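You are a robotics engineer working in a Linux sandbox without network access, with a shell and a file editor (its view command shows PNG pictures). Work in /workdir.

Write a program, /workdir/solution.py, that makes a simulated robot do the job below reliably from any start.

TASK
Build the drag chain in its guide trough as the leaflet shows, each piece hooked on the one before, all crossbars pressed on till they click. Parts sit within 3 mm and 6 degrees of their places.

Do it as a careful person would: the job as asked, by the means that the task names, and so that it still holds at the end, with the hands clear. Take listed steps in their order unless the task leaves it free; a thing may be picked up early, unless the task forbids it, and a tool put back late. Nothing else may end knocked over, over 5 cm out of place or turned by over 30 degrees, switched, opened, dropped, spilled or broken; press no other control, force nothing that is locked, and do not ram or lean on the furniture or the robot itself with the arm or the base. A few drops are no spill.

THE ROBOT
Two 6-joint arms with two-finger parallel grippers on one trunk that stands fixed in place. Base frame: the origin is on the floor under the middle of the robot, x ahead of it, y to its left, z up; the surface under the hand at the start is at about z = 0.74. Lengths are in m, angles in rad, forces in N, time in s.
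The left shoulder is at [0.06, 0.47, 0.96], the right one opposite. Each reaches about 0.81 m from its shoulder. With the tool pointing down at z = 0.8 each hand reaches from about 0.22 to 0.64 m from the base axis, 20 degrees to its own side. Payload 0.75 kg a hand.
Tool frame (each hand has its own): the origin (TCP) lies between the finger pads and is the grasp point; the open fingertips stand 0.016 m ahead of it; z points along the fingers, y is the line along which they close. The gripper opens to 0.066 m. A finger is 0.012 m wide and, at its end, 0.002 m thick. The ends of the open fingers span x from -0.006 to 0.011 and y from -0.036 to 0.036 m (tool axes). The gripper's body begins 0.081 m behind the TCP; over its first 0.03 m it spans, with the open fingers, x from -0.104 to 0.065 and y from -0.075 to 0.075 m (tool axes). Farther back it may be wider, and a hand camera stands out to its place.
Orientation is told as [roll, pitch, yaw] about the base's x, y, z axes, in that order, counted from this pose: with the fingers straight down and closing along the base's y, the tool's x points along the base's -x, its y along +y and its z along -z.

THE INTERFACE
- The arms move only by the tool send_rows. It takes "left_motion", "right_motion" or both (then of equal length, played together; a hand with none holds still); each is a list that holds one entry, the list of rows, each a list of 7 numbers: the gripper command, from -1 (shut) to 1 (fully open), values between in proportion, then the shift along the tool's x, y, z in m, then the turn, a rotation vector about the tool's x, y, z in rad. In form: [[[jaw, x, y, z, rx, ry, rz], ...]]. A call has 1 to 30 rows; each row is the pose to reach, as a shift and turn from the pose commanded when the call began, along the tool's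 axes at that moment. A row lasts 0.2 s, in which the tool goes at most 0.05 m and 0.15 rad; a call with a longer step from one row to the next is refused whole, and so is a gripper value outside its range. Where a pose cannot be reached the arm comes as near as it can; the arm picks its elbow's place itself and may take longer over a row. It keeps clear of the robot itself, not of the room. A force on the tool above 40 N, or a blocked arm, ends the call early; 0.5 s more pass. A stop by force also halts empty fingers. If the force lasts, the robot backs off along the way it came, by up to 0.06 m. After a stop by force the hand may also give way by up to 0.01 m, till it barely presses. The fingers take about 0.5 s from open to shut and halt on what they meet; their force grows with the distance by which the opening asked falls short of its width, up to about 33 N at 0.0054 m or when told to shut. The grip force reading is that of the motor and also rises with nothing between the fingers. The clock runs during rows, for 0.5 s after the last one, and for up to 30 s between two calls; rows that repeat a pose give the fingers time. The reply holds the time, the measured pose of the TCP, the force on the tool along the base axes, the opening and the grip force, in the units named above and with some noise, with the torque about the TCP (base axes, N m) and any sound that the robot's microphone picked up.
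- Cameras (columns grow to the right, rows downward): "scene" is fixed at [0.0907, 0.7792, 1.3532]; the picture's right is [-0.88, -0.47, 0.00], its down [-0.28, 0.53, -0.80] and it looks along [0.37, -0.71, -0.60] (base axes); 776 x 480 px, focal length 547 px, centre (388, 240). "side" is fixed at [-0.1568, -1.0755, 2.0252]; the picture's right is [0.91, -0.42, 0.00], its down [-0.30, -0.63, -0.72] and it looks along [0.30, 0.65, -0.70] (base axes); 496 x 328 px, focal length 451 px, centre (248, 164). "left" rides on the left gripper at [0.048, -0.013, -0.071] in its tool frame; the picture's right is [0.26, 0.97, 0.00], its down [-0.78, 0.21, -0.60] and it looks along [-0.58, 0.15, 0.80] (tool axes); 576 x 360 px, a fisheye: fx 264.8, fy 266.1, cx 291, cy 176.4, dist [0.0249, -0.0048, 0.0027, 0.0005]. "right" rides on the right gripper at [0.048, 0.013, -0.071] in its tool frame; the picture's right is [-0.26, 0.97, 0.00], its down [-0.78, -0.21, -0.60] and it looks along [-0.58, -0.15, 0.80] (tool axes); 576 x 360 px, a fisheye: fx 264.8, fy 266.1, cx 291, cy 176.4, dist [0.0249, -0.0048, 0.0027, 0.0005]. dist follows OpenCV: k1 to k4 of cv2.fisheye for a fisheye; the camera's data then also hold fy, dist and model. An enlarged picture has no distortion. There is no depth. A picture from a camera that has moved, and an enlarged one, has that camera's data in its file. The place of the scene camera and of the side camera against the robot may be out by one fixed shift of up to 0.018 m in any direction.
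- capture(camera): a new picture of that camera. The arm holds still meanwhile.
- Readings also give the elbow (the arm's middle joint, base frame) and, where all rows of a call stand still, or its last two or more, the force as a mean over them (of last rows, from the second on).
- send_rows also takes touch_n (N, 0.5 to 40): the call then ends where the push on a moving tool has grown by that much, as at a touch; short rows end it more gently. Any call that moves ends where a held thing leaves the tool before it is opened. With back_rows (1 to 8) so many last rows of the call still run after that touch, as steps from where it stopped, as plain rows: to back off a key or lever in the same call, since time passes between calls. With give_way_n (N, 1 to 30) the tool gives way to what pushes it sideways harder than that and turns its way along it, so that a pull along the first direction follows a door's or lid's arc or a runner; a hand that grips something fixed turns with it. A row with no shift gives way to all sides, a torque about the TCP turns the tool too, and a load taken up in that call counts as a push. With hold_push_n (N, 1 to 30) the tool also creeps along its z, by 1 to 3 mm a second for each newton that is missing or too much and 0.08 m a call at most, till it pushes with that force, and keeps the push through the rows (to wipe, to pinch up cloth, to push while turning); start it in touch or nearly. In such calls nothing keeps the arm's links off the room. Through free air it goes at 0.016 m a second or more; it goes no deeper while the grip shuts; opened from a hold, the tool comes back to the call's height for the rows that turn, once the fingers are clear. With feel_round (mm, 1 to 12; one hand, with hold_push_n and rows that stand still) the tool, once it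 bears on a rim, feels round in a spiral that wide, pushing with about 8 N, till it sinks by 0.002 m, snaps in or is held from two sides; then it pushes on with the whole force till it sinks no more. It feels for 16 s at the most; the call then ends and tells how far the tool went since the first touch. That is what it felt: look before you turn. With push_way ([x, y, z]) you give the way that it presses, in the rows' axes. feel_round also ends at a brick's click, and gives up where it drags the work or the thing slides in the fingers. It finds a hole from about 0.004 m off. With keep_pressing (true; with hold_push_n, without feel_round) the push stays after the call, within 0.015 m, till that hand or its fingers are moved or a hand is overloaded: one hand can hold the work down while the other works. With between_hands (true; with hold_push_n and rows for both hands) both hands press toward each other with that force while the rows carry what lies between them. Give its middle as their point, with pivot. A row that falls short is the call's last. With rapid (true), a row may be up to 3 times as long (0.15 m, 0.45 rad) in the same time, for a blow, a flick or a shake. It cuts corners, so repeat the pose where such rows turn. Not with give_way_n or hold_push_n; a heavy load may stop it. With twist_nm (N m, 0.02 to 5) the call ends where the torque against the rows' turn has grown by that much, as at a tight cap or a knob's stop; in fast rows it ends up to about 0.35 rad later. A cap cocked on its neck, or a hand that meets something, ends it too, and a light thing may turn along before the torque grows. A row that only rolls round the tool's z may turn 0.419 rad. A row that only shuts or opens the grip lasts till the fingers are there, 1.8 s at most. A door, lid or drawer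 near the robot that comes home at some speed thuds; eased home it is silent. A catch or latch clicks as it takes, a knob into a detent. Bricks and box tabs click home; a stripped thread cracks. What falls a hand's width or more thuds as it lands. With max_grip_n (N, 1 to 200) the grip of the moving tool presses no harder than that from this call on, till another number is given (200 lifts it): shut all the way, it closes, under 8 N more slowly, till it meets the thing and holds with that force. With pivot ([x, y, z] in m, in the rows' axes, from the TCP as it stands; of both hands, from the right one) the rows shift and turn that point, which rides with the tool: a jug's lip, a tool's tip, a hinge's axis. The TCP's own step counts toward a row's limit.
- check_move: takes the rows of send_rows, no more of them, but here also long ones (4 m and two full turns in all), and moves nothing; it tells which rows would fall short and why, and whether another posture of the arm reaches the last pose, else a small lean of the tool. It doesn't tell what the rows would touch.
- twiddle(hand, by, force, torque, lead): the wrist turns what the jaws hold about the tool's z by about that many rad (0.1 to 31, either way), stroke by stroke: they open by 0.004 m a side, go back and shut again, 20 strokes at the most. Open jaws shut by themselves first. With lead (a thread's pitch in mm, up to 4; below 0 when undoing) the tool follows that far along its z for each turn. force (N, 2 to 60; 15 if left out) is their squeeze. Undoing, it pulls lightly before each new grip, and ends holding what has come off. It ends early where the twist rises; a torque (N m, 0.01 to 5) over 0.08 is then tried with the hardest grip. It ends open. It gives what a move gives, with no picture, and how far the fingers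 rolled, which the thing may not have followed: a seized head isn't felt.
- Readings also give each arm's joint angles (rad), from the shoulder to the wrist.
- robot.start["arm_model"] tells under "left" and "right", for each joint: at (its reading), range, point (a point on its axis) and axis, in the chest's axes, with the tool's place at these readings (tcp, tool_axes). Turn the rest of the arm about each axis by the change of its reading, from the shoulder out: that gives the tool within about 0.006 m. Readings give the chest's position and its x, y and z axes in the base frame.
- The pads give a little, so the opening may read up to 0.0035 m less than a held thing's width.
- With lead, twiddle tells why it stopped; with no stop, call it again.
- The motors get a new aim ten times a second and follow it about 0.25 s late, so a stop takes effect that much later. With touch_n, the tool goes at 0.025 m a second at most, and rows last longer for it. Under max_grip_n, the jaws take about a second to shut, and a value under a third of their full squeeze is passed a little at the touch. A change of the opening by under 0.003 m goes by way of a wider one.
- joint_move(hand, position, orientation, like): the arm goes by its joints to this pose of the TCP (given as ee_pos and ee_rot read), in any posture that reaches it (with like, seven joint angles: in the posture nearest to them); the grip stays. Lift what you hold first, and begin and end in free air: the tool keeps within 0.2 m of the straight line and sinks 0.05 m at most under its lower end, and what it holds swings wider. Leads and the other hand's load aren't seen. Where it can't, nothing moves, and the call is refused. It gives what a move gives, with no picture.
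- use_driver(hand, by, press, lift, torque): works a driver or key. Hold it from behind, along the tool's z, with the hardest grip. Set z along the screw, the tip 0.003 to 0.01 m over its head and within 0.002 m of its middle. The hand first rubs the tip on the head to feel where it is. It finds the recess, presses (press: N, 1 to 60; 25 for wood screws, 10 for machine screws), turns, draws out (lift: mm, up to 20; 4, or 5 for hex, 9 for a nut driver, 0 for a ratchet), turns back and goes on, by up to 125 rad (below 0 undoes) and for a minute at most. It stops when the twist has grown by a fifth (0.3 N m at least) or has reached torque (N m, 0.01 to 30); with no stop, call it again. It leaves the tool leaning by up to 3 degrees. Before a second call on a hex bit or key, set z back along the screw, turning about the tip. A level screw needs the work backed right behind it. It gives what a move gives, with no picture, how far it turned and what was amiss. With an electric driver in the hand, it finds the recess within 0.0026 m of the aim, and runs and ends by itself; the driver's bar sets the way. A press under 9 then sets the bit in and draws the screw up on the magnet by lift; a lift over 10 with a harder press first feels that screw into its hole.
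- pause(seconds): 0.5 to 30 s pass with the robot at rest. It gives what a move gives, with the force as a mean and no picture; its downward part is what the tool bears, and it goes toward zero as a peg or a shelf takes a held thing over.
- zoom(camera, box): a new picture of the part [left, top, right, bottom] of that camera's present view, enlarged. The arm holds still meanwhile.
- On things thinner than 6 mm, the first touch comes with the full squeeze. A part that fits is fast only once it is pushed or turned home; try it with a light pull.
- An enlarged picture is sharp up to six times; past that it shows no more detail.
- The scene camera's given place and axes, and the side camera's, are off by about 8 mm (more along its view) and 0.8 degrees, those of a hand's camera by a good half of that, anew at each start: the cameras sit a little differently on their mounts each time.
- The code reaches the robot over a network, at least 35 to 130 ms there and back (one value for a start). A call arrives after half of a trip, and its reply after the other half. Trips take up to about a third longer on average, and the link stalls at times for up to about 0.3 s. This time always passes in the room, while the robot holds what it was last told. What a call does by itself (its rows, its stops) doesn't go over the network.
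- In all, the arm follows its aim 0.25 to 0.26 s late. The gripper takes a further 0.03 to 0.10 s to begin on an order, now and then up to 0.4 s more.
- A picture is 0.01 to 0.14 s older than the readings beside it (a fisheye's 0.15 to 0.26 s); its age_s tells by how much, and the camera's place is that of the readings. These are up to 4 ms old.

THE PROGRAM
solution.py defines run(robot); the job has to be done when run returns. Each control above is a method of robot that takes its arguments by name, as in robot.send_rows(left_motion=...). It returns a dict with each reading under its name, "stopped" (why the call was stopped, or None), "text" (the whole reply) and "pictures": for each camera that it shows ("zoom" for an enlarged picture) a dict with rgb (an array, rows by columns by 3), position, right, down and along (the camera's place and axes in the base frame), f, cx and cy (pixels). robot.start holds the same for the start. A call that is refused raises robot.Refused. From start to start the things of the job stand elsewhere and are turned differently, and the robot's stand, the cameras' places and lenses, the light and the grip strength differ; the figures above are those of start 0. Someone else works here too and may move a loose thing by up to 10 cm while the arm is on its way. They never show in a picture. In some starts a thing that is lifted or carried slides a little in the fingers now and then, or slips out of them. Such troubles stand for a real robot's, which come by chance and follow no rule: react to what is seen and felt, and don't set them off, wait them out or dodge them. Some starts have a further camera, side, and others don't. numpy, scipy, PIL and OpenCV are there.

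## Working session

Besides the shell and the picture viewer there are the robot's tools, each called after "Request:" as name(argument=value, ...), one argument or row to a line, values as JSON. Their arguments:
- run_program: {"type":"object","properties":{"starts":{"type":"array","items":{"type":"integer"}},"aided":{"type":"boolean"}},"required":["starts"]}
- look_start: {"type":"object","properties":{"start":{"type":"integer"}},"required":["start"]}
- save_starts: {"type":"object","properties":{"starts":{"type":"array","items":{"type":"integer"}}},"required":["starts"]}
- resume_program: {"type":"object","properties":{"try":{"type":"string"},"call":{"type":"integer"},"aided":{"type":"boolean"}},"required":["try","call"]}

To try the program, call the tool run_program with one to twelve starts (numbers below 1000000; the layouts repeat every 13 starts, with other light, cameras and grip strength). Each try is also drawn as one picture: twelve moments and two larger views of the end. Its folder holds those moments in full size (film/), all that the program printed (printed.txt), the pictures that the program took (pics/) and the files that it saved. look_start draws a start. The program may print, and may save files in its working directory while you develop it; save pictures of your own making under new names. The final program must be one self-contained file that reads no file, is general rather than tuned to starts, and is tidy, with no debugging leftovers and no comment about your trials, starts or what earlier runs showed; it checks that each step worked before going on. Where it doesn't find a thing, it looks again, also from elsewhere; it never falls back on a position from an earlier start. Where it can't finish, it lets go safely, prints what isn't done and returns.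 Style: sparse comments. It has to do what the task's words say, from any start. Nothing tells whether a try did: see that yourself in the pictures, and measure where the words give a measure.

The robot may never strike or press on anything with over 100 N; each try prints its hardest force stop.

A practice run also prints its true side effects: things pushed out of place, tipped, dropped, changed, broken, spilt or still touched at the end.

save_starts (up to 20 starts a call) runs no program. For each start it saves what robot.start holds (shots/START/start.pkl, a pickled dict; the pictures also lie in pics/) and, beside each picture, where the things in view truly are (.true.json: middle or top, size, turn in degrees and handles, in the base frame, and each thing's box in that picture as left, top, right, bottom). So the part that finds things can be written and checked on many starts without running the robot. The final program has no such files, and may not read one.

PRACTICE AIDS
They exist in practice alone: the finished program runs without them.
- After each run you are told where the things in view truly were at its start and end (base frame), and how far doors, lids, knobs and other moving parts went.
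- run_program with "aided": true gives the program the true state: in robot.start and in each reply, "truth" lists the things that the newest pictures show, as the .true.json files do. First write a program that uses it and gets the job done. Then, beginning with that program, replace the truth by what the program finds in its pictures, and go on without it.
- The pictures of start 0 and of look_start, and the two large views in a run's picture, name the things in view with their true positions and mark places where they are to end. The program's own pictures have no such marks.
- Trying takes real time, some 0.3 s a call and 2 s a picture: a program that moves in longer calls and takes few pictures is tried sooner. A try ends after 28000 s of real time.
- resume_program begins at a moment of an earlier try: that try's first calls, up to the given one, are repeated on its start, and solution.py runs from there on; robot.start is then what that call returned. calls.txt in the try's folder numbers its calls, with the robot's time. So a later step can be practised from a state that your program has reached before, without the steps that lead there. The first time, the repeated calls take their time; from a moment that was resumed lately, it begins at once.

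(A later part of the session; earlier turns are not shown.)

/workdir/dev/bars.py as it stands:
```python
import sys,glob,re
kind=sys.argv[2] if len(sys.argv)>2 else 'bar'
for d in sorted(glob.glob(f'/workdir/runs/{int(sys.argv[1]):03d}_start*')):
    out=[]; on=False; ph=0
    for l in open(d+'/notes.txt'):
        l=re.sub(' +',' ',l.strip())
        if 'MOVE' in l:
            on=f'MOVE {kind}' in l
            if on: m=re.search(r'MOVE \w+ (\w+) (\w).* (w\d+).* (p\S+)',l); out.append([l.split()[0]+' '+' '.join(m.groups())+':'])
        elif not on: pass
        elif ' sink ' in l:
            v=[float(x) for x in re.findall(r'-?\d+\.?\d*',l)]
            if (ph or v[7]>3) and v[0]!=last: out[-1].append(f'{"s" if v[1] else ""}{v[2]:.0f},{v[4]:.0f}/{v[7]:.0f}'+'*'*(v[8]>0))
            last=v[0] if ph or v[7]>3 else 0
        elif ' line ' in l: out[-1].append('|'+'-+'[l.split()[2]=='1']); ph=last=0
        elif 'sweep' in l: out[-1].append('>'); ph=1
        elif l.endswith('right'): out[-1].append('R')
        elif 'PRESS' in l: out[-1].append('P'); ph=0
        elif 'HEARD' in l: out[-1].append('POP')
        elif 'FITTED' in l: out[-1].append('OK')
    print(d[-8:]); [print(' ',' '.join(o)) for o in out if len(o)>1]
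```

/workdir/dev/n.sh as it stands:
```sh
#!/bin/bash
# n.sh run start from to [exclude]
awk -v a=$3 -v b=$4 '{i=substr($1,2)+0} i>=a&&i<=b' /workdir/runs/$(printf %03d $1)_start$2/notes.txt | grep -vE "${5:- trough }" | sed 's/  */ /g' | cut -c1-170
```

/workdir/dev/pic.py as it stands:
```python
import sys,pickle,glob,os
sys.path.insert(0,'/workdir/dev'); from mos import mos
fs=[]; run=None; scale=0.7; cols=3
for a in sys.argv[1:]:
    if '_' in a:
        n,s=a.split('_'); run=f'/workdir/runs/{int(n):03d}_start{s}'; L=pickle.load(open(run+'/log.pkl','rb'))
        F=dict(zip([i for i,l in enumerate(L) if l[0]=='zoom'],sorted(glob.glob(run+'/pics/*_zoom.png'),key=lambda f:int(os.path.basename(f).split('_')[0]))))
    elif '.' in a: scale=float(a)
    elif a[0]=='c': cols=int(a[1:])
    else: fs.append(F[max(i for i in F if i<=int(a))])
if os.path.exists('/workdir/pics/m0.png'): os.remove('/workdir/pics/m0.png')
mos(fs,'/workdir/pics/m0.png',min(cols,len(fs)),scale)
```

```bash
cd /workdir; dev/n.sh 17 111 33 70 SEARCH | grep -E "end|LOST"; dev/n.sh 17 112 33 62 | grep -E "link|LOST|found bar" | grep -v MOVE; dev/n.sh 17 114 450 458;  python3 dev/pic.py 17_111 35 38 41 44 47 50 53 56 72 0.42 c5
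```

```text
[33] found end [595.5 -11.3 767.8] 0.65
[33] LOST end [595.1 -12.0 769.6]
[33] found end [595.5 -17.7 768.1] 0.58
[33] found bar [356.4 -288.4 760.5] 0.66
[33] found link [599.8 132.2 767.5] 0.67
[33] found link [583.4 -18.7 767.6] 0.61
[33] found bar [493.6 -347.0 760.6] 0.63
[33] found link [364.8 -441.0 766.9] 0.65
[33] found bar [404.8 -228.4 760.4] 0.48
[33] found link [658.9 -369.2 762.3] 0.67
[33] found link [523.2 -446.7 767.3] 0.64
[33] LOST link [599.7 130.1 769.5]
[33] LOST link [583.4 -19.1 769.4]
[33] found link [583.4 -24.9 767.5] 0.63
[33] found link [600.0 125.4 767.1] 0.61
[33] found bar [540.2 225.9 760.7] 0.76
[33] found link [643.4 241.4 765.1] 0.63
[33] found bar [404.0 116.4 760.5] 0.56
[33] found bar [398.7 331.4 757.2] 0.63
[33] LOST link [583.4 -23.5 768.3]
[33] found link [583.3 -18.7 767.0] 0.67
[54] LOST bar [404.1 -229.5 760.5]
[58] LOST bar [493.5 -347.3 760.8]
[58] found bar [404.0 -229.9 760.6] 0.82
[60] found bar [495.1 -350.4 760.4] 0.58
[450] FITTED bar 3 [-0.4 0.5 2.2 0.8 -0.2 0.1] [148.4 -0.8 17.2] 3
[450] MOVE bar 4 right 5.6 [316.4 -232.4 757.9] [ 0 0 13] w13 f[-0.0 -0.0 -90.0] p20 y0 r0
[454] LOST bar [316.4 -232.4 757.9]
[454] found bar [316.9 -232.5 758.4] 0.72
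[454] hover True [0.4 -0.8 2.4 -5.5 6.2 2.5] [9.8 11.0 -2.1 -5.2 5.6 2.3]
[454] MOVE bar 4 right 9.1 [317.5 -232.2 759.3] [1.0 0.0 15.0] w56 f[0.0 0.0 0.0] p-20 y0 r0
[456] LOST bar [314.6 -377.6 746.0]
[456] found bar [315.6 -377.9 746.8] 0.54
[456] hover True [-0.2 0.6 -0.7 1.7 0.3 -1.0] [1.0 -1.3 2.0 2.0 -0.1 -1.0]
[458] hover True [-0.2 0.7 -0.8 1.9 0.2 -0.9] [0.0 1.0 2.8 0.9 -0.3 0.1]
```

View /workdir/pics/m0.png

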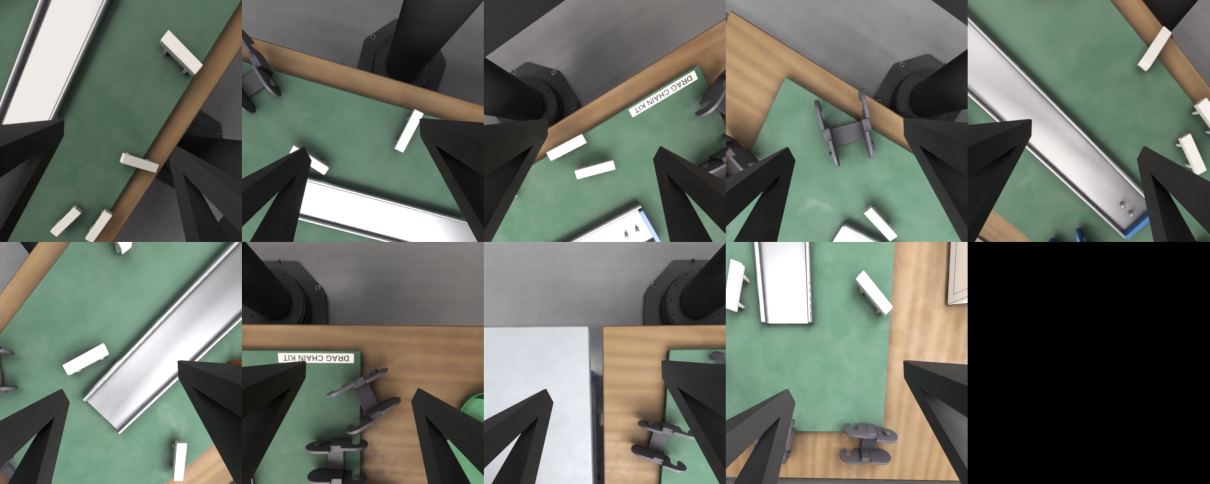

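```bash
cd /workdir; dev/n.sh 17 111 98 112 "hover"; dev/n.sh 17 114 271 290 hover; dev/n.sh 17 115 595 613 hover;  dev/n.sh 17 119 355 408 hover | awk 'NR<8||NR%2'| cut -c1-100; dev/n.sh 17 119 68 83 hover| cut -c1-100; python3 dev/bars.py 17 | grep -E " P|s[0-9-].* s[0-9-].* s[0-9-]"
```

```text
[98] FITTED anchor 0 [-0.6 -0.5 0.8 0.0 -0.0 0.4] [-0.6 -0.5 0.8] 0
[98] MOVE link 1 left 0.2 [375.3 434.8 765.4] [-5 0 17] w56 f[0.0 0.0 0.0] p-10 y0 r0
[106] at 0.6 [0.4 0.3 -0.3 0.5 0.3 -0.5]
[107] gap 0.055 [0.4 1.2 5.5]
[108] STOPPED stopped in row 6 (left hand): the held thing left the tool; the commanded pose is now the measured one
[108] SEARCH ['link'] 0.37 0.43
[110] found link [371.5 433.7 766.1] 0.59
[110] MOVE link 1 left 0.2 [545.2 432.9 767.5] [-5 0 17] w56 f[0.0 0.0 0.0] p-10 y0 r0
[271] PARKED loose [3.9 1.9 1.6 0.1 -0.2 2.0]
[271] MOVE end 7 right 1.4 [374.0 36.4 768.7] [ 4 0 17] w56 f[0.0 0.0 0.0] p10 y0 r0
[281] at 1.3 [0.9 -0.7 -0.8 0.9 -0.0 0.0]
[282] gap 0.0551 [-1.8 -2.4 1.0]
[284] load 0.72 [0.8 -0.1 0.1 -0.1 -0.1 0.0] 0.0551
[285] STOPPED stopped in row 9 (right hand): the held thing left the tool; the commanded pose is now the measured one
[285] SEARCH ['end'] 0.39 0.01
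[289] found end [375.5 33.4 767.2] 0.78
[289] MOVE end 7 right 3.7 [375.5 33.4 767.3] [ 4 0 17] w56 f[0.0 0.0 0.0] p20 y0 r0
[595] FITTED bar 5 [-0.2 -0.3 1.2 -0.3 0.9 0.3] [250.4 -1.2 16.2] 5
[595] MOVE bar 6 right 5.8 [635.7 -315.1 756.7] [ 0 0 13] w13 f[-0.0 -0.0 -90.0] p-30 y0 r0
[605] at 1.9 [-1.6 -0.5 -0.5 -0.1 0.3 0.5]
[606] gap 0.0122 [-0.3 -0.1 3.7]
[608] slid? 0.52 0.55 [0.3 -0.3 -0.6 0.8 -1.0 -1.3]
[608] load 0.52 [1.1 -0.4 -0.4 0.2 0.5 -0.0] 0.0122
[609] STOPPED stopped in row 9 (right hand): the held thing left the tool; the commanded pose is now the measured one
[609] SEARCH ['bar'] 0.61 -0.31
[611] found bar [629.8 -313.7 757.9] 0.81
[611] MOVE bar 6 right 4.8 [629.7 -313.7 758.3] [ 0 0 13] w13 f[-0.0 -0.0 -90.0] p20 y0 r0
[355] FITTED link 6 [0.5 -0.4 0.6 -0.3 0.0 -1.4] [300.8 -0.7 0.6] 0
[355] MOVE end 7 right 4.7 [601.5 -41.5 768.0] [18 0 17] w56 f[0.0 0.0 180.0] p-30 y0 r0
[364] at 0.8 [-0.6 -0.1 -0.2 0.0 0.3 0.1]
[365] gap 0.0548 [-3.7 -3.0 0.6]
[367] load 0.75 [-0.1 -0.1 -0.3 0.1 0.1 -0.0] 0.0548
[369] load 0.67 [0.2 -0.0 -0.0 0.2 -0.1 0.0] 0.0548
[371] load 0.67 [-0.0 -0.0 0.0 0.0 -0.0 -0.0] 0.0548
[371] sink 0 [-0.2 -0.8 47.1] [0.0 0.0 0.0] 0
[373] sink 0 [-0.2 0.3 36.4] [0.4 -0.5 0.7] 0
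[375] sink 0 [-1.5 2.7 33.3] [-0.8 1.7 -0.4] 0
[377] sink 1 [1.2 2.1 28.4] [-0.5 1.6 3.3] 0
[379] sink 3 [1.6 2.5 25.2] [1.4 1.8 5.9] 0
[381] sink 4 [-1.2 -1.3 18.1] [-2.3 2.0 0.3] 0
[383] sink 4 [-1.2 -0.4 11.5] [0.1 1.6 3.0] 0
[385] sink 5 [-1.0 0.5 5.1] [0.0 1.3 4.4] 0
[390] load 0.68 [-0.1 0.0 0.1 0.0 -0.2 0.0] 0.0548
[390] sink 0 [-1.2 -0.9 50.9] [0.0 0.0 0.0] 0
[392] sink 0 [-1.8 1.1 42.8] [-0.3 0.3 -0.7] 0
[394] sink 0 [-2.1 1.2 39.1] [-2.6 2.7 -0.2] 0
[396] sink 0 [0.1 -0.9 29.7] [-2.1 2.2 0.4] 0
[398] sink 0 [1.5 -1.3 19.6] [-0.4 -0.4 -0.1] 0
[400] sink 0 [0.4 0.9 11.5] [-0.5 -0.3 -0.2] 0
[402] sink 0 [-1.9 2.2 8.3] [-2.2 0.4 3.0] 0
[404] sink 1 [-1.4 1.2 1.5] [-2.2 2.3 4.7] 0
[408] MOVE bar 1 left 0.0 [364.7 173.9 760.8] [ 0 0 13] w13 f[0.0 0.0 90.0] p0 y0 r0
[68] load 0.71 [0.0 0.1 -0.0 -0.2 0.0 -0.0] 0.0549
[68] line 0 [0.9 0.9 -12.2 0.0 -0.3 0.3]
[68] sink 0 [0.9 -1.0 26.2] [0.0 0.0 0.0] 0
[69] sink 0 [0.6 -1.4 21.8] [-0.0 -0.9 -0.2] 0
[70] sink 0 [0.0 -2.0 15.5] [-1.4 -1.7 0.3] 0
[71] sink 0 [0.4 -1.1 13.2] [-1.6 -4.2 2.9] 0
[72] sink 0 [1.3 0.3 13.0] [-2.2 -5.6 9.7] 0
[73] sink 1 [2.0 2.8 13.0] [-0.8 -2.8 10.3] 0
[74] sink 2 [2.1 3.0 13.0] [1.2 0.6 9.8] 0
[75] sink 3 [0.8 1.6 13.0] [1.2 0.5 9.6] 0
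[76] sink 4 [-1.8 -0.3 6.5] [1.7 2.8 -0.2] 0
[77] sink 4 [-1.9 -0.3 5.4] [0.8 1.0 -0.7] 0
[78] sink 4 [-1.8 -0.1 3.3] [0.7 0.2 -0.1] 0
[79] sink 4 [-1.7 -0.3 1.1] [-1.5 -2.9 5.9] 0
[83] FITTED anchor 0 [-1.0 -0.5 1.1 0.3 0.9 -0.3] [-1.0 -0.5 1.1] 0
[83] MOVE link 1 left 0.0 [477.2 451.6 768.1] [-5 0 17] w56 f[0.0 0.0 180.0] p0 y0 r0
  [367] 2 r w13 p0: |+ -5,16/7 s-4,10/8 > s-3,10/7 s-2,10/5 s1,10/5 s3,9/2 s4,8/2 s4,8/2 R s4,4/3* OK
  [423] 3 l w13 p10: |- 4,21/5 s5,9/6 > s4,9/5 s2,9/5 s-1,6/1 R s-1,3/4* OK
  [439] 2 r w13 p20: |+ -3,14/3 s-6,15/3 s-6,15/5 s-5,13/4 s-4,11/5 > s-4,11/6 s-4,11/6 s-3,11/6 s-2,11/6 s-0,11/5 s1,8/1 R s0,6/4 s-0,5/7 s-0,5/9 s-0,5/11 s-1,4/13 s-1,4/16 OK P
```

```bash
cd /workdir && ls && wc -l src/*.py && cat dev/build.py && cat src/k_job.py
```

```text
dev
pics
runs
shots
solution.py
src
src_v14
src_v17
start0
   88 src/a_geom.py
   99 src/b_shape.py
  116 src/c_models.py
  222 src/d_view.py
   52 src/e_kin.py
   55 src/f_estimate.py
  193 src/g_arm.py
  105 src/h_calibrate.py
  240 src/i_bench.py
  207 src/j_plan.py
  100 src/j_touch.py
  413 src/k_job.py
 1890 total
import sys,glob,re
src=''.join(open(f).read() for f in sorted(glob.glob('/workdir/src/[a-z]_*.py')))
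if len(sys.argv)==1: src=''.join(l for l in src.splitlines(True) if not l.rstrip().endswith('#D')).rstrip()+'\n'
for f in sys.argv[1:]: src+='\n'+(f if '=' in f else open('/workdir/dev/'+f+'.py').read())
open('/workdir/solution.py','w').write(src)
compile(src,'solution.py','exec')
# ---------------------------------------------------------------- the job

SURVEY = [(0.45, 0.12, 0.42), (0.35, 0.08, 0.28), (0.57, 0.08, 0.28), (0.57, 0.26, 0.28),
          (0.35, 0.26, 0.28), (0.35, 0.44, 0.28), (0.57, 0.44, 0.28)]
LINKS = range(1, LINK_COUNT + 1)
STEPS = [("anchor", 0), *(("link", i) for i in LINKS), ("end", LINK_COUNT + 1), *(("bar", i) for i in LINKS)]
NAMES = {"anchor": "the anchor bracket", "link": "link {}", "end": "the end bracket", "bar": "crossbar {}"}
BAR_LEAN = 10 * DEG


def persist(action, tries=3):
    """Repeats an action till it reports success."""
    for _ in range(tries):
        with suppress(Mishap):
            if action():
                return True
    return False


class Job:
    def __init__(self, robot):
        self.estimate = Estimate()
        self.arms = [Arm(robot, name, self.estimate) for name in HANDS]
        self.bench = None
        self.fitted = []
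        self.chance = np.random.default_rng(0)

    def park(self, arm):
        rest = pose((0.34, 0.45 * arm.side, 0.98), TOOL_DOWN)
        if norm(offset(rest, arm.tool)[:3]) > 0.05:
            arm.travel(rest)

    def make_way(self, arm):
        for other in self.arms:
            if other is not arm:
                self.park(other)

    def look_at(self, arm, point, distance):
        """Takes a picture of a point, each time from a slightly different place."""
        self.make_way(arm)
        point = point + self.chance.uniform(-0.015, 0.015, 3)
        axis = np.cross(UP, unit((arm.linkage.shoulder - point) * (1, 1, 0)))
        leans, spins = np.array(list(product(range(0, 60, 10), range(0, 360, 15)))).T * DEG
        aim = shift(z=distance) @ turn(x=np.pi - 12 * DEG) @ inv(arm.camera)
        poses = np.array([pose(point, rot(axis * lean)) @ turn(z=spin) @ aim for lean, spin in zip(leans, spins)])
        q = arm.joints(poses)
        cost = 6 * leans + norm(q - arm.q) / 2 + np.abs(q[:, 3]) + 100 * np.maximum(0.45 - arm.freedom(poses), 0)
        arm.travel(poses[cost.argmin()])
        return arm.picture()

    def survey(self):
        views = []
        for arm in self.arms[::-1]:
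            arm.picture()
            own = [self.look_at(arm, np.array([x, y * arm.side, BOARD_Z]), distance) for x, y, distance in SURVEY]
            if not calibrate_camera(arm, own):
                return False
            views += own
        match, kit_pose = rough_kit_pose(views)
        dbg('kit', round(match, 2)) #D
        if match < 0.3:
            return False
        bench = self.bench = Bench(self.estimate, kit_pose)
        for reaches, noise in (((70, 50, 30, 16, 8), 4), ((16, 8, 4), 1.5)):
            for view in views:
                view.arm.wander(view.q)
                bench.align(view, reaches, noise * deviations(MM, DEG / 4))
        for view in views:
            view.arm.wander(view.q)
            bench.track(view, bench.board)
        bench.trough.put(bench.board.T, deviations((1.5 * MM, 1.5 * MM, 0), (0, 0, 0.3 * DEG)))
        bench.map_leaflet(views)
        for arm in self.arms:
            arm.room_ahead = bench.before_leaflet
        for view in sorted(views, key=lambda view: view.pose[2, 3] > BOARD_Z + 0.3):
            bench.observe(view)
        return True

    def search(self):
        """Looks for lost parts: where they last were, then all over the table."""
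        lost = self.bench.those("lost")
        places = [part.middle[:2] for part in lost * 2 if self.bench.on_table(part.middle)]
        grid = [np.array([x, side * y]) for side in SIDES for x, y, _ in SURVEY]
        for x, y in places + sorted(grid, key=lambda place: norm(place - lost[0].middle[:2])):
            dbg('SEARCH', [part.kind for part in self.bench.those("lost")], round(x, 2), round(y, 2)) #D
            self.look_over(np.array([x, y, BOARD_Z]), 0.24)
            for part in self.bench.those("lost"):
                part.tumbled, part.unchecked = True, False
            if not self.bench.those("lost"):
                return

    def look_over(self, point, distance):
        arm = max(self.arms, key=lambda arm: arm.side * point[1])
        arm.set_jaw(OPEN_GAP)
        return self.bench.observe(self.look_at(arm, point, distance))

    def pick(self, move):
        arm, part, grasp = move.arm, move.part, move.grasp
        self.make_way(arm)
        planned = part.T
        arm.set_jaw(OPEN_GAP)
        for back, go in ((65 * MM, arm.travel), (30 * MM, arm.line)):
            go(part.T @ grasp.T @ shift(z=-back))
            seen = self.bench.observe(arm.picture())
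            moved = offset(part.T, planned)
            dbg('hover', part in seen, six(moved), six(offset(part.T @ grasp.T @ shift(z=-back), arm.tool))) #D
            if part.state == "lost" or norm(moved[:3]) > 10 * MM or norm(moved[3:]) > 8 * DEG:
                return False
            arm.set_jaw(grasp.opening)
        arm.steer(part.T @ grasp.T @ shift(z=-24 * MM), FINGERTIP, (4, 2, 7))
        miss = arm.steer(part.T @ grasp.T, FINGERTIP, (2, 2, 1.5))
        dbg('at', round(miss / MM, 1), six(offset(part.T @ grasp.T, arm.tool))) #D
        grip = inv(arm.tool) @ part.T
        if miss < 7 * MM:
            arm.squeeze(0)
        dbg('gap', arm.gap, arm.force) #D
        arm.held, arm.grasp = part, grasp
        if not -6 * MM < arm.gap - grasp.width < (3 if grasp.square else 8) * MM:
            self.let_go(arm, part.T)
            return False
        arm.grip, part.state = centred(grip, grasp), "held"
        arm.line(shift(z=45 * MM) @ arm.tool)
        self.look_loaded(arm, grasp)
        return True

    def look_loaded(self, arm, grasp=None):
        """Takes a picture with a part in the hand; False if the part is not seen there."""
        view = arm.picture()
        found = fit_load(view, grasp)
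        self.bench.observe(view)
        return found

    def let_go(self, arm, T, state="loose"):
        """Leaves the held part at T and draws back. True if it is then seen there."""
        part, arm.held = arm.held, None
        part.put(T, deviations(1.5 * MM, 2 * DEG), state)
        arm.squeeze(arm.grasp.opening)
        arm.draw_back()
        return part in self.bench.observe(arm.picture())

    def put_down(self, arm, T):
        part = arm.held
        dbg('put down', T[:3, 3] / MM) #D
        arm.travel(shift(z=45 * MM) @ T @ inv(arm.grip))
        self.look_loaded(arm)
        arm.line(shift(z=14 * MM) @ T @ inv(arm.grip))
        arm.steer(T @ inv(arm.grip), apply(arm.grip, part.shape.middle), (5, 5, 1.2))
        self.let_go(arm, arm.tool @ arm.grip)
        dbg('PARKED', part.state, six(offset(part.T, T))) #D

    def empty_hands(self):
        for arm in self.arms:
            if arm.held is not None:
                cost, stop = Plan(self.bench, self.arms, [arm.held]).onward(arm, arm.grasp.as_held(arm.grip))
                self.put_down(arm, stop if cost < NEVER else arm.held.T)

    def seat(self, kind, index):
        """Where a part goes, given where the pieces before it have come to lie."""
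        trough = self.bench.trough.T @ ANCHOR_SEAT
        if kind == "anchor":
            return trough
        if kind == "bar":
            link = inv(trough) @ self.fitted[index].T
            x, y, _ = apply(link, (0, 0, 27 * MM))
            return trough @ shift(x, y) @ turn(z=heading(link)) @ BAR_SEAT
        x, y, _ = apply(inv(trough) @ self.fitted[index - 1].T, (PITCH / 2, 0, 17 * MM))
        return trough @ shift(x + PITCH / 2, y)

    def stretch(self, T, index):
        """How far a pose lies beyond its proper place along the trough; the play of the joints adds up."""
        return (inv(self.bench.trough.T @ ANCHOR_SEAT) @ T)[0, 3] - index * PITCH

    def sits(self, part, index):
        misses = [offset(part.T, self.seat(part.kind, index) @ flip) for flip in symmetries(part.kind)]
        miss = min(misses, key=norm)
        dbg('FITTED', part.kind, index, six(both(inv(self.bench.trough.T)) @ miss), apply(inv(self.bench.trough.T @ ANCHOR_SEAT), part.T[:3, 3]) / MM, self.clicks) #D
        return norm(miss[:2]) < 4 * MM and miss[2] < (7 if part.kind == "bar" else 4) * MM and norm(miss[3:]) < 6 * DEG

    def fit(self, arm, index):
        """Lowers the held part into its seat and lets go. True if it is then seen to sit there."""
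        part, kind = arm.held, arm.held.kind

        def goal(flip, way, height=0.0):
            return shift(z=height) @ self.seat(kind, index) @ leaning(way) @ flip @ inv(arm.grip)

        flip = max(symmetries(kind), key=lambda flip: arm.freedom(goal(flip, 0)))
        way = max(SIDES, key=lambda way: arm.freedom(goal(flip, way))) if kind == "bar" else 0
        touch = FIRST_TOUCH[kind]
        arm.travel(goal(flip, way, touch + 32 * MM))
        for _ in range(3):
            if not self.look_loaded(arm) or not arm.grasp.as_held(arm.grip).true:
                return False
            arm.line(goal(flip, way, touch + 14 * MM))
            if norm(offset(goal(flip, way), arm.tool)[3:]) > 1.2 * DEG:
                arm.line(goal(flip, way, touch + 11 * MM))
            self.look_loaded(arm)
            dbg('line', way, six(offset(goal(flip, way, touch), arm.tool))) #D
            if self.fitted and self.fitted[-1].doubts > 1:
                return False
            descent = Descent(arm, self.bench.trough.T)
            slack = np.clip(-self.stretch(self.seat(kind, index), index), -1.5 * MM, 1.5 * MM)
            if kind == "bar":
                down = descent.insert_bar(goal(flip, way), goal(flip, 0), way, slack)
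            else:
                down = descent.hook_on(goal(flip, 0), slack)
            self.bench.jostle()
            if down:
                seen = self.let_go(arm, self.seat(kind, index) @ flip, "fitted")
                seen = seen or descent.clicked or part in self.look_over(part.middle, 0.17)
                if seen and self.sits(part, index) or descent.clicked:
                    return True
                part.state = "loose" if seen else "lost"
                return False
            arm.push(np.outer([5, 10, 20, 30, 30], UP) * MM)
            arm.line(goal(flip, way, touch + 32 * MM))
        return False

    @property
    def clicks(self):
        return sum(arm.clicks for arm in self.arms)

    def straddle(self, index):
        """Brings a hand over a fitted crossbar. Returns the arm and the pose in which it would grasp the bar."""
        grasps = [grasp for grasp in grasps_for("bar") if grasp.true]
        above, terrain = shift(z=SEAT_RELIEF["bar"]) @ self.seat("bar", index), Terrain(self.bench)
        costs = np.array([terrain.costs(arm, grasps, [above])[0] for arm in self.arms])
        arm, grasp = list(product(self.arms, grasps))[costs.argmin()]
        self.make_way(arm)
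        arm.set_jaw(grasp.opening)
        arm.travel(shift(z=45 * MM) @ above @ grasp.T)
        arm.line(shift(z=15 * MM) @ above @ grasp.T)
        self.bench.observe(arm.picture())
        return arm, self.seat("bar", index) @ grasp.T

    def press(self, index):
        """Presses on a crossbar with the shut fingers."""
        dbg('PRESS', index, self.clicks) #D
        arm, hold = self.straddle(index)
        arm.squeeze(0)
        Descent(arm, self.bench.trough.T).press_home(shift(z=8 * MM) @ hold, FINGERTIP, 24)
        self.bench.jostle()
        arm.draw_back()

    def secure_bars(self):
        """Presses the crossbars, last one first, till a click has been heard for each."""
        count = len(self.bench.those("fitted", kind="bar"))
        for index in range(count, 0, -1):
            if self.clicks < count:
                self.press(index)
        return self.clicks >= count

    def straighten(self):
        """Looks along the chain and nudges the link that is farthest from its place. True if none needs it."""
        for index in (1, 3, 5, 7):
            self.look_over(self.fitted[index].middle, 0.19)
        stretches = [self.stretch(part.T, index) for index, part in enumerate(self.fitted[:LINK_COUNT + 2])]
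        worst = 2 + np.abs(stretches[2:]).argmax()
        dbg('STRETCH', np.array(stretches) / MM) #D
        if abs(stretches[worst]) < 1.6 * MM:
            return True
        index = min(worst, LINK_COUNT)
        arm, hold = self.straddle(index)
        hold = pose(-self.stretch(self.fitted[worst].T, worst) * self.bench.trough.T[:3, 0] + 2 * MM * UP) @ hold
        arm.steer(hold, FINGERTIP, (2, 0.5, 1.5))
        dbg('  nudge', index, six(offset(hold, arm.tool))) #D
        arm.squeeze(BAR_WIDTH + 1.0 * MM)
        dbg('  nudged', arm.gap, arm.force) #D
        arm.squeeze(BAR_WIDTH + 20 * MM)
        arm.draw_back()
        self.bench.jostle(1.5 * MM)
        return False

    def carry_out(self, move, index):
        """Makes one move; True if it ends with the part in its seat."""
        arm, part = move.arm, move.part
        dbg('MOVE', part.kind, index if move.plan.seat is not None else None, arm.name, round(move.cost, 1), part.middle / MM, move.grasp.name) #D
        part.failed_grasps.append(move.grasp)
        if not self.pick(move):
            return False
        cost, stop = move.plan.onward(arm, move.grasp.as_held(arm.grip))
        if stop is None:
            return self.fit(arm, index)
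        self.put_down(arm, stop if cost < NEVER else part.T)
        if cost < NEVER:
            part.failed_grasps.clear()
        return False

    def must_move(self, part):
        """True of a part that lies in the chain's way, or that the finished chain would shield from the hands."""
        plan = Plan(self.bench, self.arms, [part])
        now, later = (min((move.cost for move in plan.picks(built)), default=NEVER) for built in (False, True))
        return self.bench.in_lane(part) or later > now + 3

    def next_move(self, kind, index):
        bench = self.bench
        if any(part.unchecked for part in bench.those("lost")) or not bench.those("loose", kind=kind):
            self.search()
        for part in bench.those("loose"):
            if part.unchecked and self.must_move(part):
                move = Plan(bench, self.arms, [part], self.seat(kind, index) if part.kind == kind else None).first_move()
                if move:
                    return move
            part.unchecked = False
        parts = bench.those("loose", kind=kind)
        move = parts and Plan(bench, self.arms, parts, self.seat(kind, index)).first_move()
        for part, other in product(parts, bench.those("loose")):
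            if not move and other.kind != kind and norm(other.middle - part.middle) < 0.1:
                move = Plan(bench, self.arms, [other]).first_move()
        if parts and not move:
            self.look_over(parts[0].middle, 0.17)
        return move

    def confirm(self, part):
        """True if a fitted part is still there; looks again while pictures leave that in doubt."""
        for distance in (0.17, 0.21, 0.25):
            if part.doubts:
                self.look_over(part.middle, distance)
        return not part.doubts

    def advance(self):
        """Makes one move toward the next step of the leaflet; True if it completes that step."""
        self.empty_hands()
        while self.fitted and not self.confirm(self.fitted[-1]):
            part = self.fitted.pop()
            part.put(part.T, ASKEW, "lost")
        kind, index = STEPS[len(self.fitted)]
        move = self.next_move(kind, index)
        done = move and self.carry_out(move, index)
        if done:
            self.fitted.append(move.part)
        return done

    def build(self):
        if not persist(self.survey):
            return
        for _ in range(2 * len(STEPS)):
            if len(self.fitted) > LIMIT: return #D
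            if len(self.fitted) < len(STEPS) and not persist(self.advance, 12):
                return
            persist(self.secure_bars, 1)
            if len(self.fitted) == len(STEPS):
                persist(self.straighten, 4)
                persist(self.secure_bars, 2)
                return

    def withdraw(self):
        self.empty_hands()
        for arm in self.arms:
            self.park(arm)
        return True

    def faults(self):
        faults = [NAMES[kind].format(index) + " is not in its place"
                  for step, (kind, index) in enumerate(STEPS)
                  if step >= len(self.fitted) or self.fitted[step].doubts > 1 or not self.sits(self.fitted[step], index)]
        bars = sum(part.kind == "bar" for part in self.fitted)
        return faults + [f"{bars - self.clicks} of the crossbars did not click"] * (self.clicks < bars)


def leaning(way):
    """A crossbar tipped about its underside, with the low edge this way along the chain."""
    return pose(BAR_UNDERSIDE) @ turn(y=way * BAR_LEAN) @ pose(-BAR_UNDERSIDE)


def centred(grip, grasp):
    """The part's pose in the tool frame once the fingers have centred it."""
    return shift(y=-apply(grip, grasp.point)[1]) @ grip


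def fit_load(view, grasp=None):
    """Refits the held part in the tool frame. A fresh grasp may have squared it up, and it may slide."""
    arm, shape, kind, back = view.arm, view.arm.held.shape, view.arm.held.kind, inv(view.arm.camera)

    def turned(vector):
        return pose(FINGERTIP) @ turn(*vector) @ pose(-FINGERTIP) @ arm.grip

    def best(grips, swing, reaches):
        prior = belief(np.array([2.5, 0.6, 2.5]) * MM, np.array(swing) * DEG, back)
        fits = [refine(view, shape, back @ grip, prior, reaches) for grip in grips]
        return max(((view.merit(kind, fit, 0.85), fit.T) for fit in fits), key=first)

    grips = [arm.grip]
    if grasp:
        axis = arm.grip[:3, :3] @ grasp.axis
        skew = np.cross(axis * np.sign(axis[1]), (0, 1, 0))
        grips = [turned(share * skew) for share in np.linspace(1, 0, 1 + int(norm(skew) / (3 * DEG)))]
    merit, T = best(grips, (0.6, 0.6, 0.8) if kind == "bar" else (1, 2, 1), (12, 6, 3))
    if merit < 0.55:
        down = -arm.tool[2, :3]
        slid = [pose(down * drop * MM) @ pose(FINGERTIP) @ turn(y=swing * DEG) @ pose(-FINGERTIP) @ grip
                for grip in grips[::2] for drop in (0, 4, 8, 12) for swing in (0, -10, 10, -22, 22)]
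        other, U = best(slid, (4, 8, 4), (20, 10, 5, 3))
        dbg('   slid?', round(merit, 2), round(other, 2), six(offset(arm.camera @ U, arm.grip))) #D
        if other > merit + 0.1:
            merit, T = other, U
    dbg('load', round(merit, 2), six(offset(arm.camera @ T, arm.grip)), arm.gap) #D
    if merit > 0.35:
        arm.grip = arm.camera @ T
    view.block(view.blockers + [(shape, back @ arm.grip, 0.5 * MM)])
    return merit > 0.35


def run(robot):
    job = Job(robot)
    robot.job = job #D
    try:
        job.build()
    except robot.Refused as refusal:
        print("The robot refused a move:", refusal)
    with suppress(robot.Refused):
        persist(job.withdraw)
    faults = job.faults()
    print("Not done: " + "; ".join(faults) if faults else "The chain is built and every crossbar has clicked.")
```

```bash
cd /workdir && cat src/j_touch.py src/j_plan.py
```

```text
# ---------------------------------------------------------------- fitting by feel

FIRST_TOUCH = {"anchor": 14 * MM, "link": 33 * MM, "end": 33 * MM, "bar": 21 * MM}


class Descent:
    """Lowers a point of the tool to its goal in small steps. Vectors are along, across and up from the trough."""

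    def __init__(self, arm, trough):
        self.arm, self.axes = arm, trough[:3, :3].T
        self.clicks_before = arm.clicks
        self.free_forces = [arm.force]
        self.stirs = 0

    @property
    def clicked(self):
        return self.arm.clicks > self.clicks_before

    @property
    def force(self):
        return self.axes @ (self.arm.force - np.median(self.free_forces, 0))

    def steps(self, goal, point, free_above, limit=32):
        """Yields the sideways miss, the height and the load before each step, till there is a click."""
        for _ in range(limit):
            miss = self.axes @ self.arm.miss(goal, point)
            dbg('  sink', self.stirs, -miss / MM, self.force, self.arm.clicks - self.clicks_before) #D
            if self.clicked:
                return
            if -miss[2] > free_above + 2 * MM:
                self.free_forces.append(self.arm.force)
            yield miss[:2], -miss[2], self.force[2]

    def step(self, miss, down, detour=()):
        step = np.r_[np.clip(0.6 * miss, -5 * MM, 5 * MM) * (np.abs(miss) > 0.4 * MM), -down]
        self.arm.push(np.array([step / 2, *(step + point for point in detour), step, step]) @ self.axes)

    def stir(self, miss, load):
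        """Circles a part that is held up. False once that is of no more use."""
        self.stirs += 1
        if self.stirs > 5 or load > 20:
            return False
        angles = np.linspace(0, 3 * np.pi, 13)
        radii = (2 + 0.6 * self.stirs) * MM * np.minimum(2 * np.sin(angles / 3), 1)
        self.step(miss, 2 * MM * (load < 6), np.c_[radii * np.cos(angles), radii * np.sin(angles), 0 * radii])
        return True

    def ease(self):
        self.arm.push([UP * max(self.force[2] - 2, 0) / 2 * MM] * 2)

    def hook_on(self, goal, slack):
        """True once the held piece is down."""
        hooks = apply(self.arm.grip, (-PITCH / 2, 0, 0))
        for miss, height, load in self.steps(goal, hooks, FIRST_TOUCH[self.arm.held.kind]):
            if height < 4.5 * MM and load > 3.5 or height < -3 * MM:
                self.ease()
                return True
            miss[0] += slack * (height < 12 * MM)
            if load < 3 or height < 4.5 * MM:
                self.step(miss, 4 * MM)
            elif not self.stir(miss, load):
                break
        return False

    def insert_bar(self, leaning, upright, way, slack):
        """Sets the low edge of the leaning bar in the notch, slides it along till it drops in, and rights it."""
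        underside = apply(self.arm.grip, BAR_UNDERSIDE)
        for miss, height, load in self.steps(leaning, underside, FIRST_TOUCH["bar"]):
            if height < 11 * MM and load > 2.5 or height < 4 * MM:
                break
            miss[0] -= way * 3.5 * MM
            if load < 3:
                self.step(miss, (4 if height > 12 * MM else 2.5) * MM)
            elif not self.stir(miss, load):
                return False
        rim = height
        dbg('  sweep') #D
        for miss, height, load in self.steps(leaning, underside, np.inf, 10):
            if height < max(rim - 3 * MM, 4 * MM):
                break
            if way * miss[0] < -4 * MM or way * self.force[0] < -9:
                self.step(np.array([-way * 8 * MM, 0]), 0)
                break
            self.step(np.array([way * 4 * MM, miss[1]]), 1.5 * MM * (load < 5))
        if not self.clicked:
            dbg('  right') #D
            self.arm.line(pose((slack, 0, height - 2 * MM) @ self.axes) @ upright)
        return self.press_home(pose(slack * self.axes[0]) @ upright, underside, 14) < 6 * MM or self.clicked

    def press_home(self, goal, point, force):
        """Presses till it clicks, with this force at most, and returns the height that was reached."""
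        height = 0.0
        for miss, height, load in self.steps(goal, point, 8 * MM):
            if load > force or height < -5 * MM:
                break
            self.step(miss, 3 * MM)
        self.ease()
        return height


# ---------------------------------------------------------------- grasps

class Grasp:
    """A pose T of the tool in a part's frame. Only a true grasp is good for fitting the part."""

    def __init__(self, point, width, frame, pitch, yaw, roll, cost, true):
        self.point, self.width, self.axis = np.array(point) * MM, width * MM, frame[:3, 1]
        self.T = (pose(self.point) @ frame @ turn(z=yaw * DEG) @ turn(x=roll * DEG) @ turn(y=pitch * DEG)
                  @ pose(rotation=TOOL_DOWN) @ pose(-FINGERTIP))
        self.opening = min(OPEN_GAP, self.width + 22 * MM)
        self.cost = cost + np.hypot(yaw, roll) / 4
        self.square = yaw == roll == 0 and cost < 2
        self.true = true and self.square and abs(pitch) <= 35
        self.name = f"{np.round(point)} w{width} f{np.round(rotvec(frame)/DEG)} p{pitch} y{yaw} r{roll}" #D

    @cached_property
    def fingers(self):
        finger = FINGER + (0, self.opening / 2, 0)
        return np.vstack([finger, finger * (1, -1, 1)])

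    def as_held(self, grip):
        """This grasp as it really turned out."""
        held = copy(self)
        held.T = inv(grip)
        slid = apply(held.T, FINGERTIP) - self.point
        held.true = self.true and norm(offset(held.T, self.T)[3:]) < 12 * DEG and norm(slid) < 12 * MM and slid[2] > -6 * MM
        return held


def grasps_at(point, width, frame=UPRIGHT, pitches=range(-180, 180, 10), skews=(0,), cost=0.0, true=True):
    return [Grasp(point, width, frame @ turn(z=spin), pitch, yaw, roll, cost, true)
            for spin, pitch, yaw, roll in product((0, np.pi), pitches, skews, skews)]


@cache
def grasps_for(kind):
    slight, wide, leaning = (0, -7, 7, -14, 14), (0, -15, 15, -30, 30), range(-60, 61, 10)
    if kind == "bar":
        crosswise = turn(z=np.pi / 2)
        grasps = grasps_at((0, 0, 13), 13, crosswise, skews=wide)
        for pitch in range(-180, 180, 5):
            point = np.array([0, 0, 16.5]) - 2 * rot((0, pitch * DEG, 0))[:, 2]
            grasps += [Grasp(point, 56, turn(z=spin), way * pitch, yaw, 0, 1.0, False)
                       for (spin, way), yaw in product(((0, 1), (np.pi, -1)), slight[:3])]
        for side in SIDES:
            grasps += grasps_at((2 * -side, 0, 16.5), 9, turn(y=side * np.pi / 2) @ crosswise, leaning, wide, 2, False)
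        return grasps
    places = {"link": (-5, 0), "anchor": (-19, -36, 0), "end": (4, 18, 34)}[kind]
    grasps = grasps_at((places[0], 0, 10), 56, pitches=range(120, 241, 10))
    for x in places:
        grasps += grasps_at((x, 0, 17), 56, UPRIGHT, range(-180, 180, 10), slight, abs(x - places[0]) / 20)
    flank, height = {"link": (-13, 34), "anchor": (-19, 27), "end": (18, 27)}[kind]
    for side in SIDES:
        grasps += grasps_at((flank, side * 20, height / 2), height, turn(x=-side * np.pi / 2), leaning, wide, 3, False)
        for x in places[1:]:
            grasps += grasps_at((x, side * 24, 18), 8, UPRIGHT, leaning, wide, 4, False)
    return grasps


# ---------------------------------------------------------------- planning

NEVER = 1000.0
REGRASP_COST = 3.0
CELL = 2 * MM
SEAT_RELIEF = {"anchor": 5 * MM, "link": 20 * MM, "end": 20 * MM, "bar": 12 * MM}
# A part let go at a slant falls back on its underside, which also rights one that has tumbled.
SLANTS = [(15, 0, 3), (0, 20, 3), (42, 0, 12), (0, 66, 12)]
LANE = lattice((-232, 232), (-39, 39), (48,))


class Terrain:
    """The heights of what stands on the table but for one part, if asked with the chain already built."""

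    def __init__(self, bench, but=None, built=False):
        self.bench = bench
        self.to_map = shift(0.7, 0.4) @ inv(bench.board.T)
        heights = np.full((450, 700), TABLE_Z, np.float32)
        heights[:, :110] += 0.05
        heights[:, 640:] += 0.15
        things = [thing for thing in [bench.trough, *bench.those("loose", "fitted")] if thing is not but]
        hulls = [apply(thing.T, hull) for thing in things for hull in thing.shape.hulls]
        hulls += [apply(bench.board.T, BOARD.corners)] + [apply(bench.trough.T, LANE)] * built
        for hull in sorted(hulls, key=lambda hull: hull[:, 2].max()):
            outline = cv2.convexHull(np.int32(apply(self.to_map, hull)[:, :2] / CELL))
            cv2.fillConvexPoly(heights, outline, hull[:, 2].max())
        self.fine, self.coarse = (cv2.dilate(heights, cv2.getStructuringElement(cv2.MORPH_ELLIPSE, (n, n)))
                                  for n in (3, 11))

    def room(self, points, heights):
        cells = np.int32(apply(self.to_map, points)[..., :2] / CELL).clip(0, np.array(heights.shape[::-1]) - 1)
        return (points[..., 2] - heights[cells[..., 1], cells[..., 0]]).min(-1)

    def costs(self, arm, grasps, poses):
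        """How awkward it is to hold a part at each pose by each grasp."""
        tools = np.array(poses)[:, None] @ np.array([grasp.T for grasp in grasps])
        costs = np.full(tools.shape[:2], NEVER)
        p, g = np.nonzero(tools[..., 2, 2] < -0.35)
        freedom = np.minimum(arm.freedom(tools[p, g]), arm.freedom(shift(z=0.06) @ tools[p, g]) + 0.05)
        p, g, freedom = (values[freedom > 0.1] for values in (p, g, freedom))
        if len(p):
            tools = tools[p, g]
            palm, fingers = carry(tools, PALM), carry(tools, np.array([grasps[i].fingers for i in g]))
            room = np.minimum(2 * self.room(fingers, self.fine), self.room(palm, self.coarse) - 5 * MM)
            leaflet = self.bench.before_leaflet(palm).min(-1)
            costs[p, g] = ((np.arccos(-tools[:, 2, 2].clip(-1, 1)) / (30 * DEG)) ** 2
                           + 6 * np.maximum(0.65 - freedom, 0) + 100 * np.maximum(0.28 - freedom, 0) + NEVER * (room < 0)
                           + np.maximum(1 - room / (8 * MM), 0) + np.maximum(10 - leaflet / MM, 0) / 2)
        return costs

    def parking(self, kind, limit=300):
        """Free poses on the board, most of them where both arms can reach."""
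        shape, poses = SHAPES[kind], []
        spots = apply(self.bench.board.T, lattice(range(-360, 361, 15), range(-140, 116, 12), (0,)))
        for stance, yaw in product(STANCES[kind][:1 + (kind == "bar")], np.arange(0, 360, 30) * DEG):
            T = grounded(shape, turn(z=yaw) @ stance)
            shadow = np.unique(np.round(apply(T, shape.points) * (1, 1, 0) / (5 * MM)), axis=0) * 5 * MM
            shadows = spots[:, None] + shadow
            free = (self.room(shadows, self.coarse) > -2 * MM) & (self.bench.beyond_board(shadows).max(-1) < -4 * MM)
            poses += [pose(spot) @ T for spot in spots[free]]
        poses = np.array(poses)
        rank = (np.abs(poses[:, 1, 3]) + 0.03) ** 2 * np.random.default_rng(0).random(len(poses))
        return poses[np.argsort(rank)[:limit]]


def grounded(shape, stance):
    """A pose with this turn, the middle over the origin and the lowest point level with it."""
    T = stance @ pose(-shape.middle)
    return shift(z=-apply(T, shape.corners)[:, 2].min()) @ T


class Move:
    def __init__(self, cost, part, arm, grasp, plan):
        self.cost, self.part, self.arm, self.grasp, self.plan = cost, part, arm, grasp, plan


class Plan:
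    """Ways to get a part to its seat, by setting it down and taking it anew if need be. No seat: just aside."""

    def __init__(self, bench, arms, parts, seat=None):
        self.bench, self.arms, self.parts, self.seat = bench, arms, parts, seat
        self.kind = parts[0].kind
        self.but = parts[0] if len(parts) == 1 else None
        self.terrain = Terrain(bench, self.but, built=seat is None)

    def finish(self, arm, grasps):
        if self.seat is None:
            return np.full(len(grasps), NEVER)
        seats = [shift(z=SEAT_RELIEF[self.kind]) @ self.seat @ flip for flip in symmetries(self.kind)]
        return 1.5 * self.terrain.costs(arm, grasps, seats).min(0) + [0 if grasp.true else NEVER for grasp in grasps]

    @cached_property
    def stopovers(self):
        """Poses in which to let the part go, and the cost from each of them on."""
        poses = Terrain(self.bench, self.but, built=True).parking(self.kind)
        grasps = [grasp for grasp in grasps_for(self.kind) if grasp.square]
        holds = np.stack([self.terrain.costs(arm, grasps, poses) for arm in self.arms], 1)
        picks = holds + [grasp.cost for grasp in grasps]
        if self.seat is None:
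            onward = finish = np.array([0 if grasp.true else NEVER for grasp in grasps])
        else:
            onward = finish = np.array([self.finish(arm, grasps) for arm in self.arms])
        for _ in range(3):
            rest = REGRASP_COST + (picks + onward).min((1, 2))
            onward = np.minimum(finish, (holds + rest[:, None, None]).min(0))
        shape = SHAPES[self.kind]
        upright = poses[:, 2, 2] > 0.5
        spots = poses[upright] @ inv(grounded(shape, UPRIGHT))
        stops = [(poses, rest)]
        for (x, y, cost), side in product(SLANTS[:1] if self.kind == "bar" else SLANTS, SIDES):
            stops.append((spots @ grounded(shape, turn(side * x * DEG, side * y * DEG)), rest[upright] + cost))
        return [np.concatenate(column) for column in zip(*stops)]

    def onward(self, arm, grasp, bound=NEVER):
        """The cost from this hold on, and where to let go; None stands for the seat."""
        direct = self.finish(arm, [grasp])[0] if grasp.true else NEVER
        if min(direct, bound) <= REGRASP_COST:
            return direct, None
        poses, rest = self.stopovers
        total = self.terrain.costs(arm, [grasp], poses)[:, 0] + rest
        if direct < min(total.min(), NEVER):
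            return direct, None
        return total.min(), poses[total.argmin()]

    def picks(self, built=False):
        grasps, options = grasps_for(self.kind), []
        for part in self.parts:
            terrain = Terrain(self.bench, part, built)
            for arm in self.arms:
                costs = terrain.costs(arm, grasps, [part.T])[0]
                options += [Move(costs[g] + grasps[g].cost + part.bad_luck(grasps[g]), part, arm, grasps[g], self)
                            for g in np.flatnonzero(costs < NEVER)]
        return sorted(options, key=lambda move: move.cost)

    def first_move(self):
        best, least = None, NEVER
        for move in sorted(self.picks(), key=lambda move: not move.grasp.true):
            if move.cost + REGRASP_COST * (not move.grasp.true) < least:
                move.cost += self.onward(move.arm, move.grasp, least - move.cost)[0]
                if move.cost < least:
                    best, least = move, move.cost
        return best


def symmetries(kind):
    return [UPRIGHT, turn(z=np.pi)] if kind == "bar" else [UPRIGHT]
```

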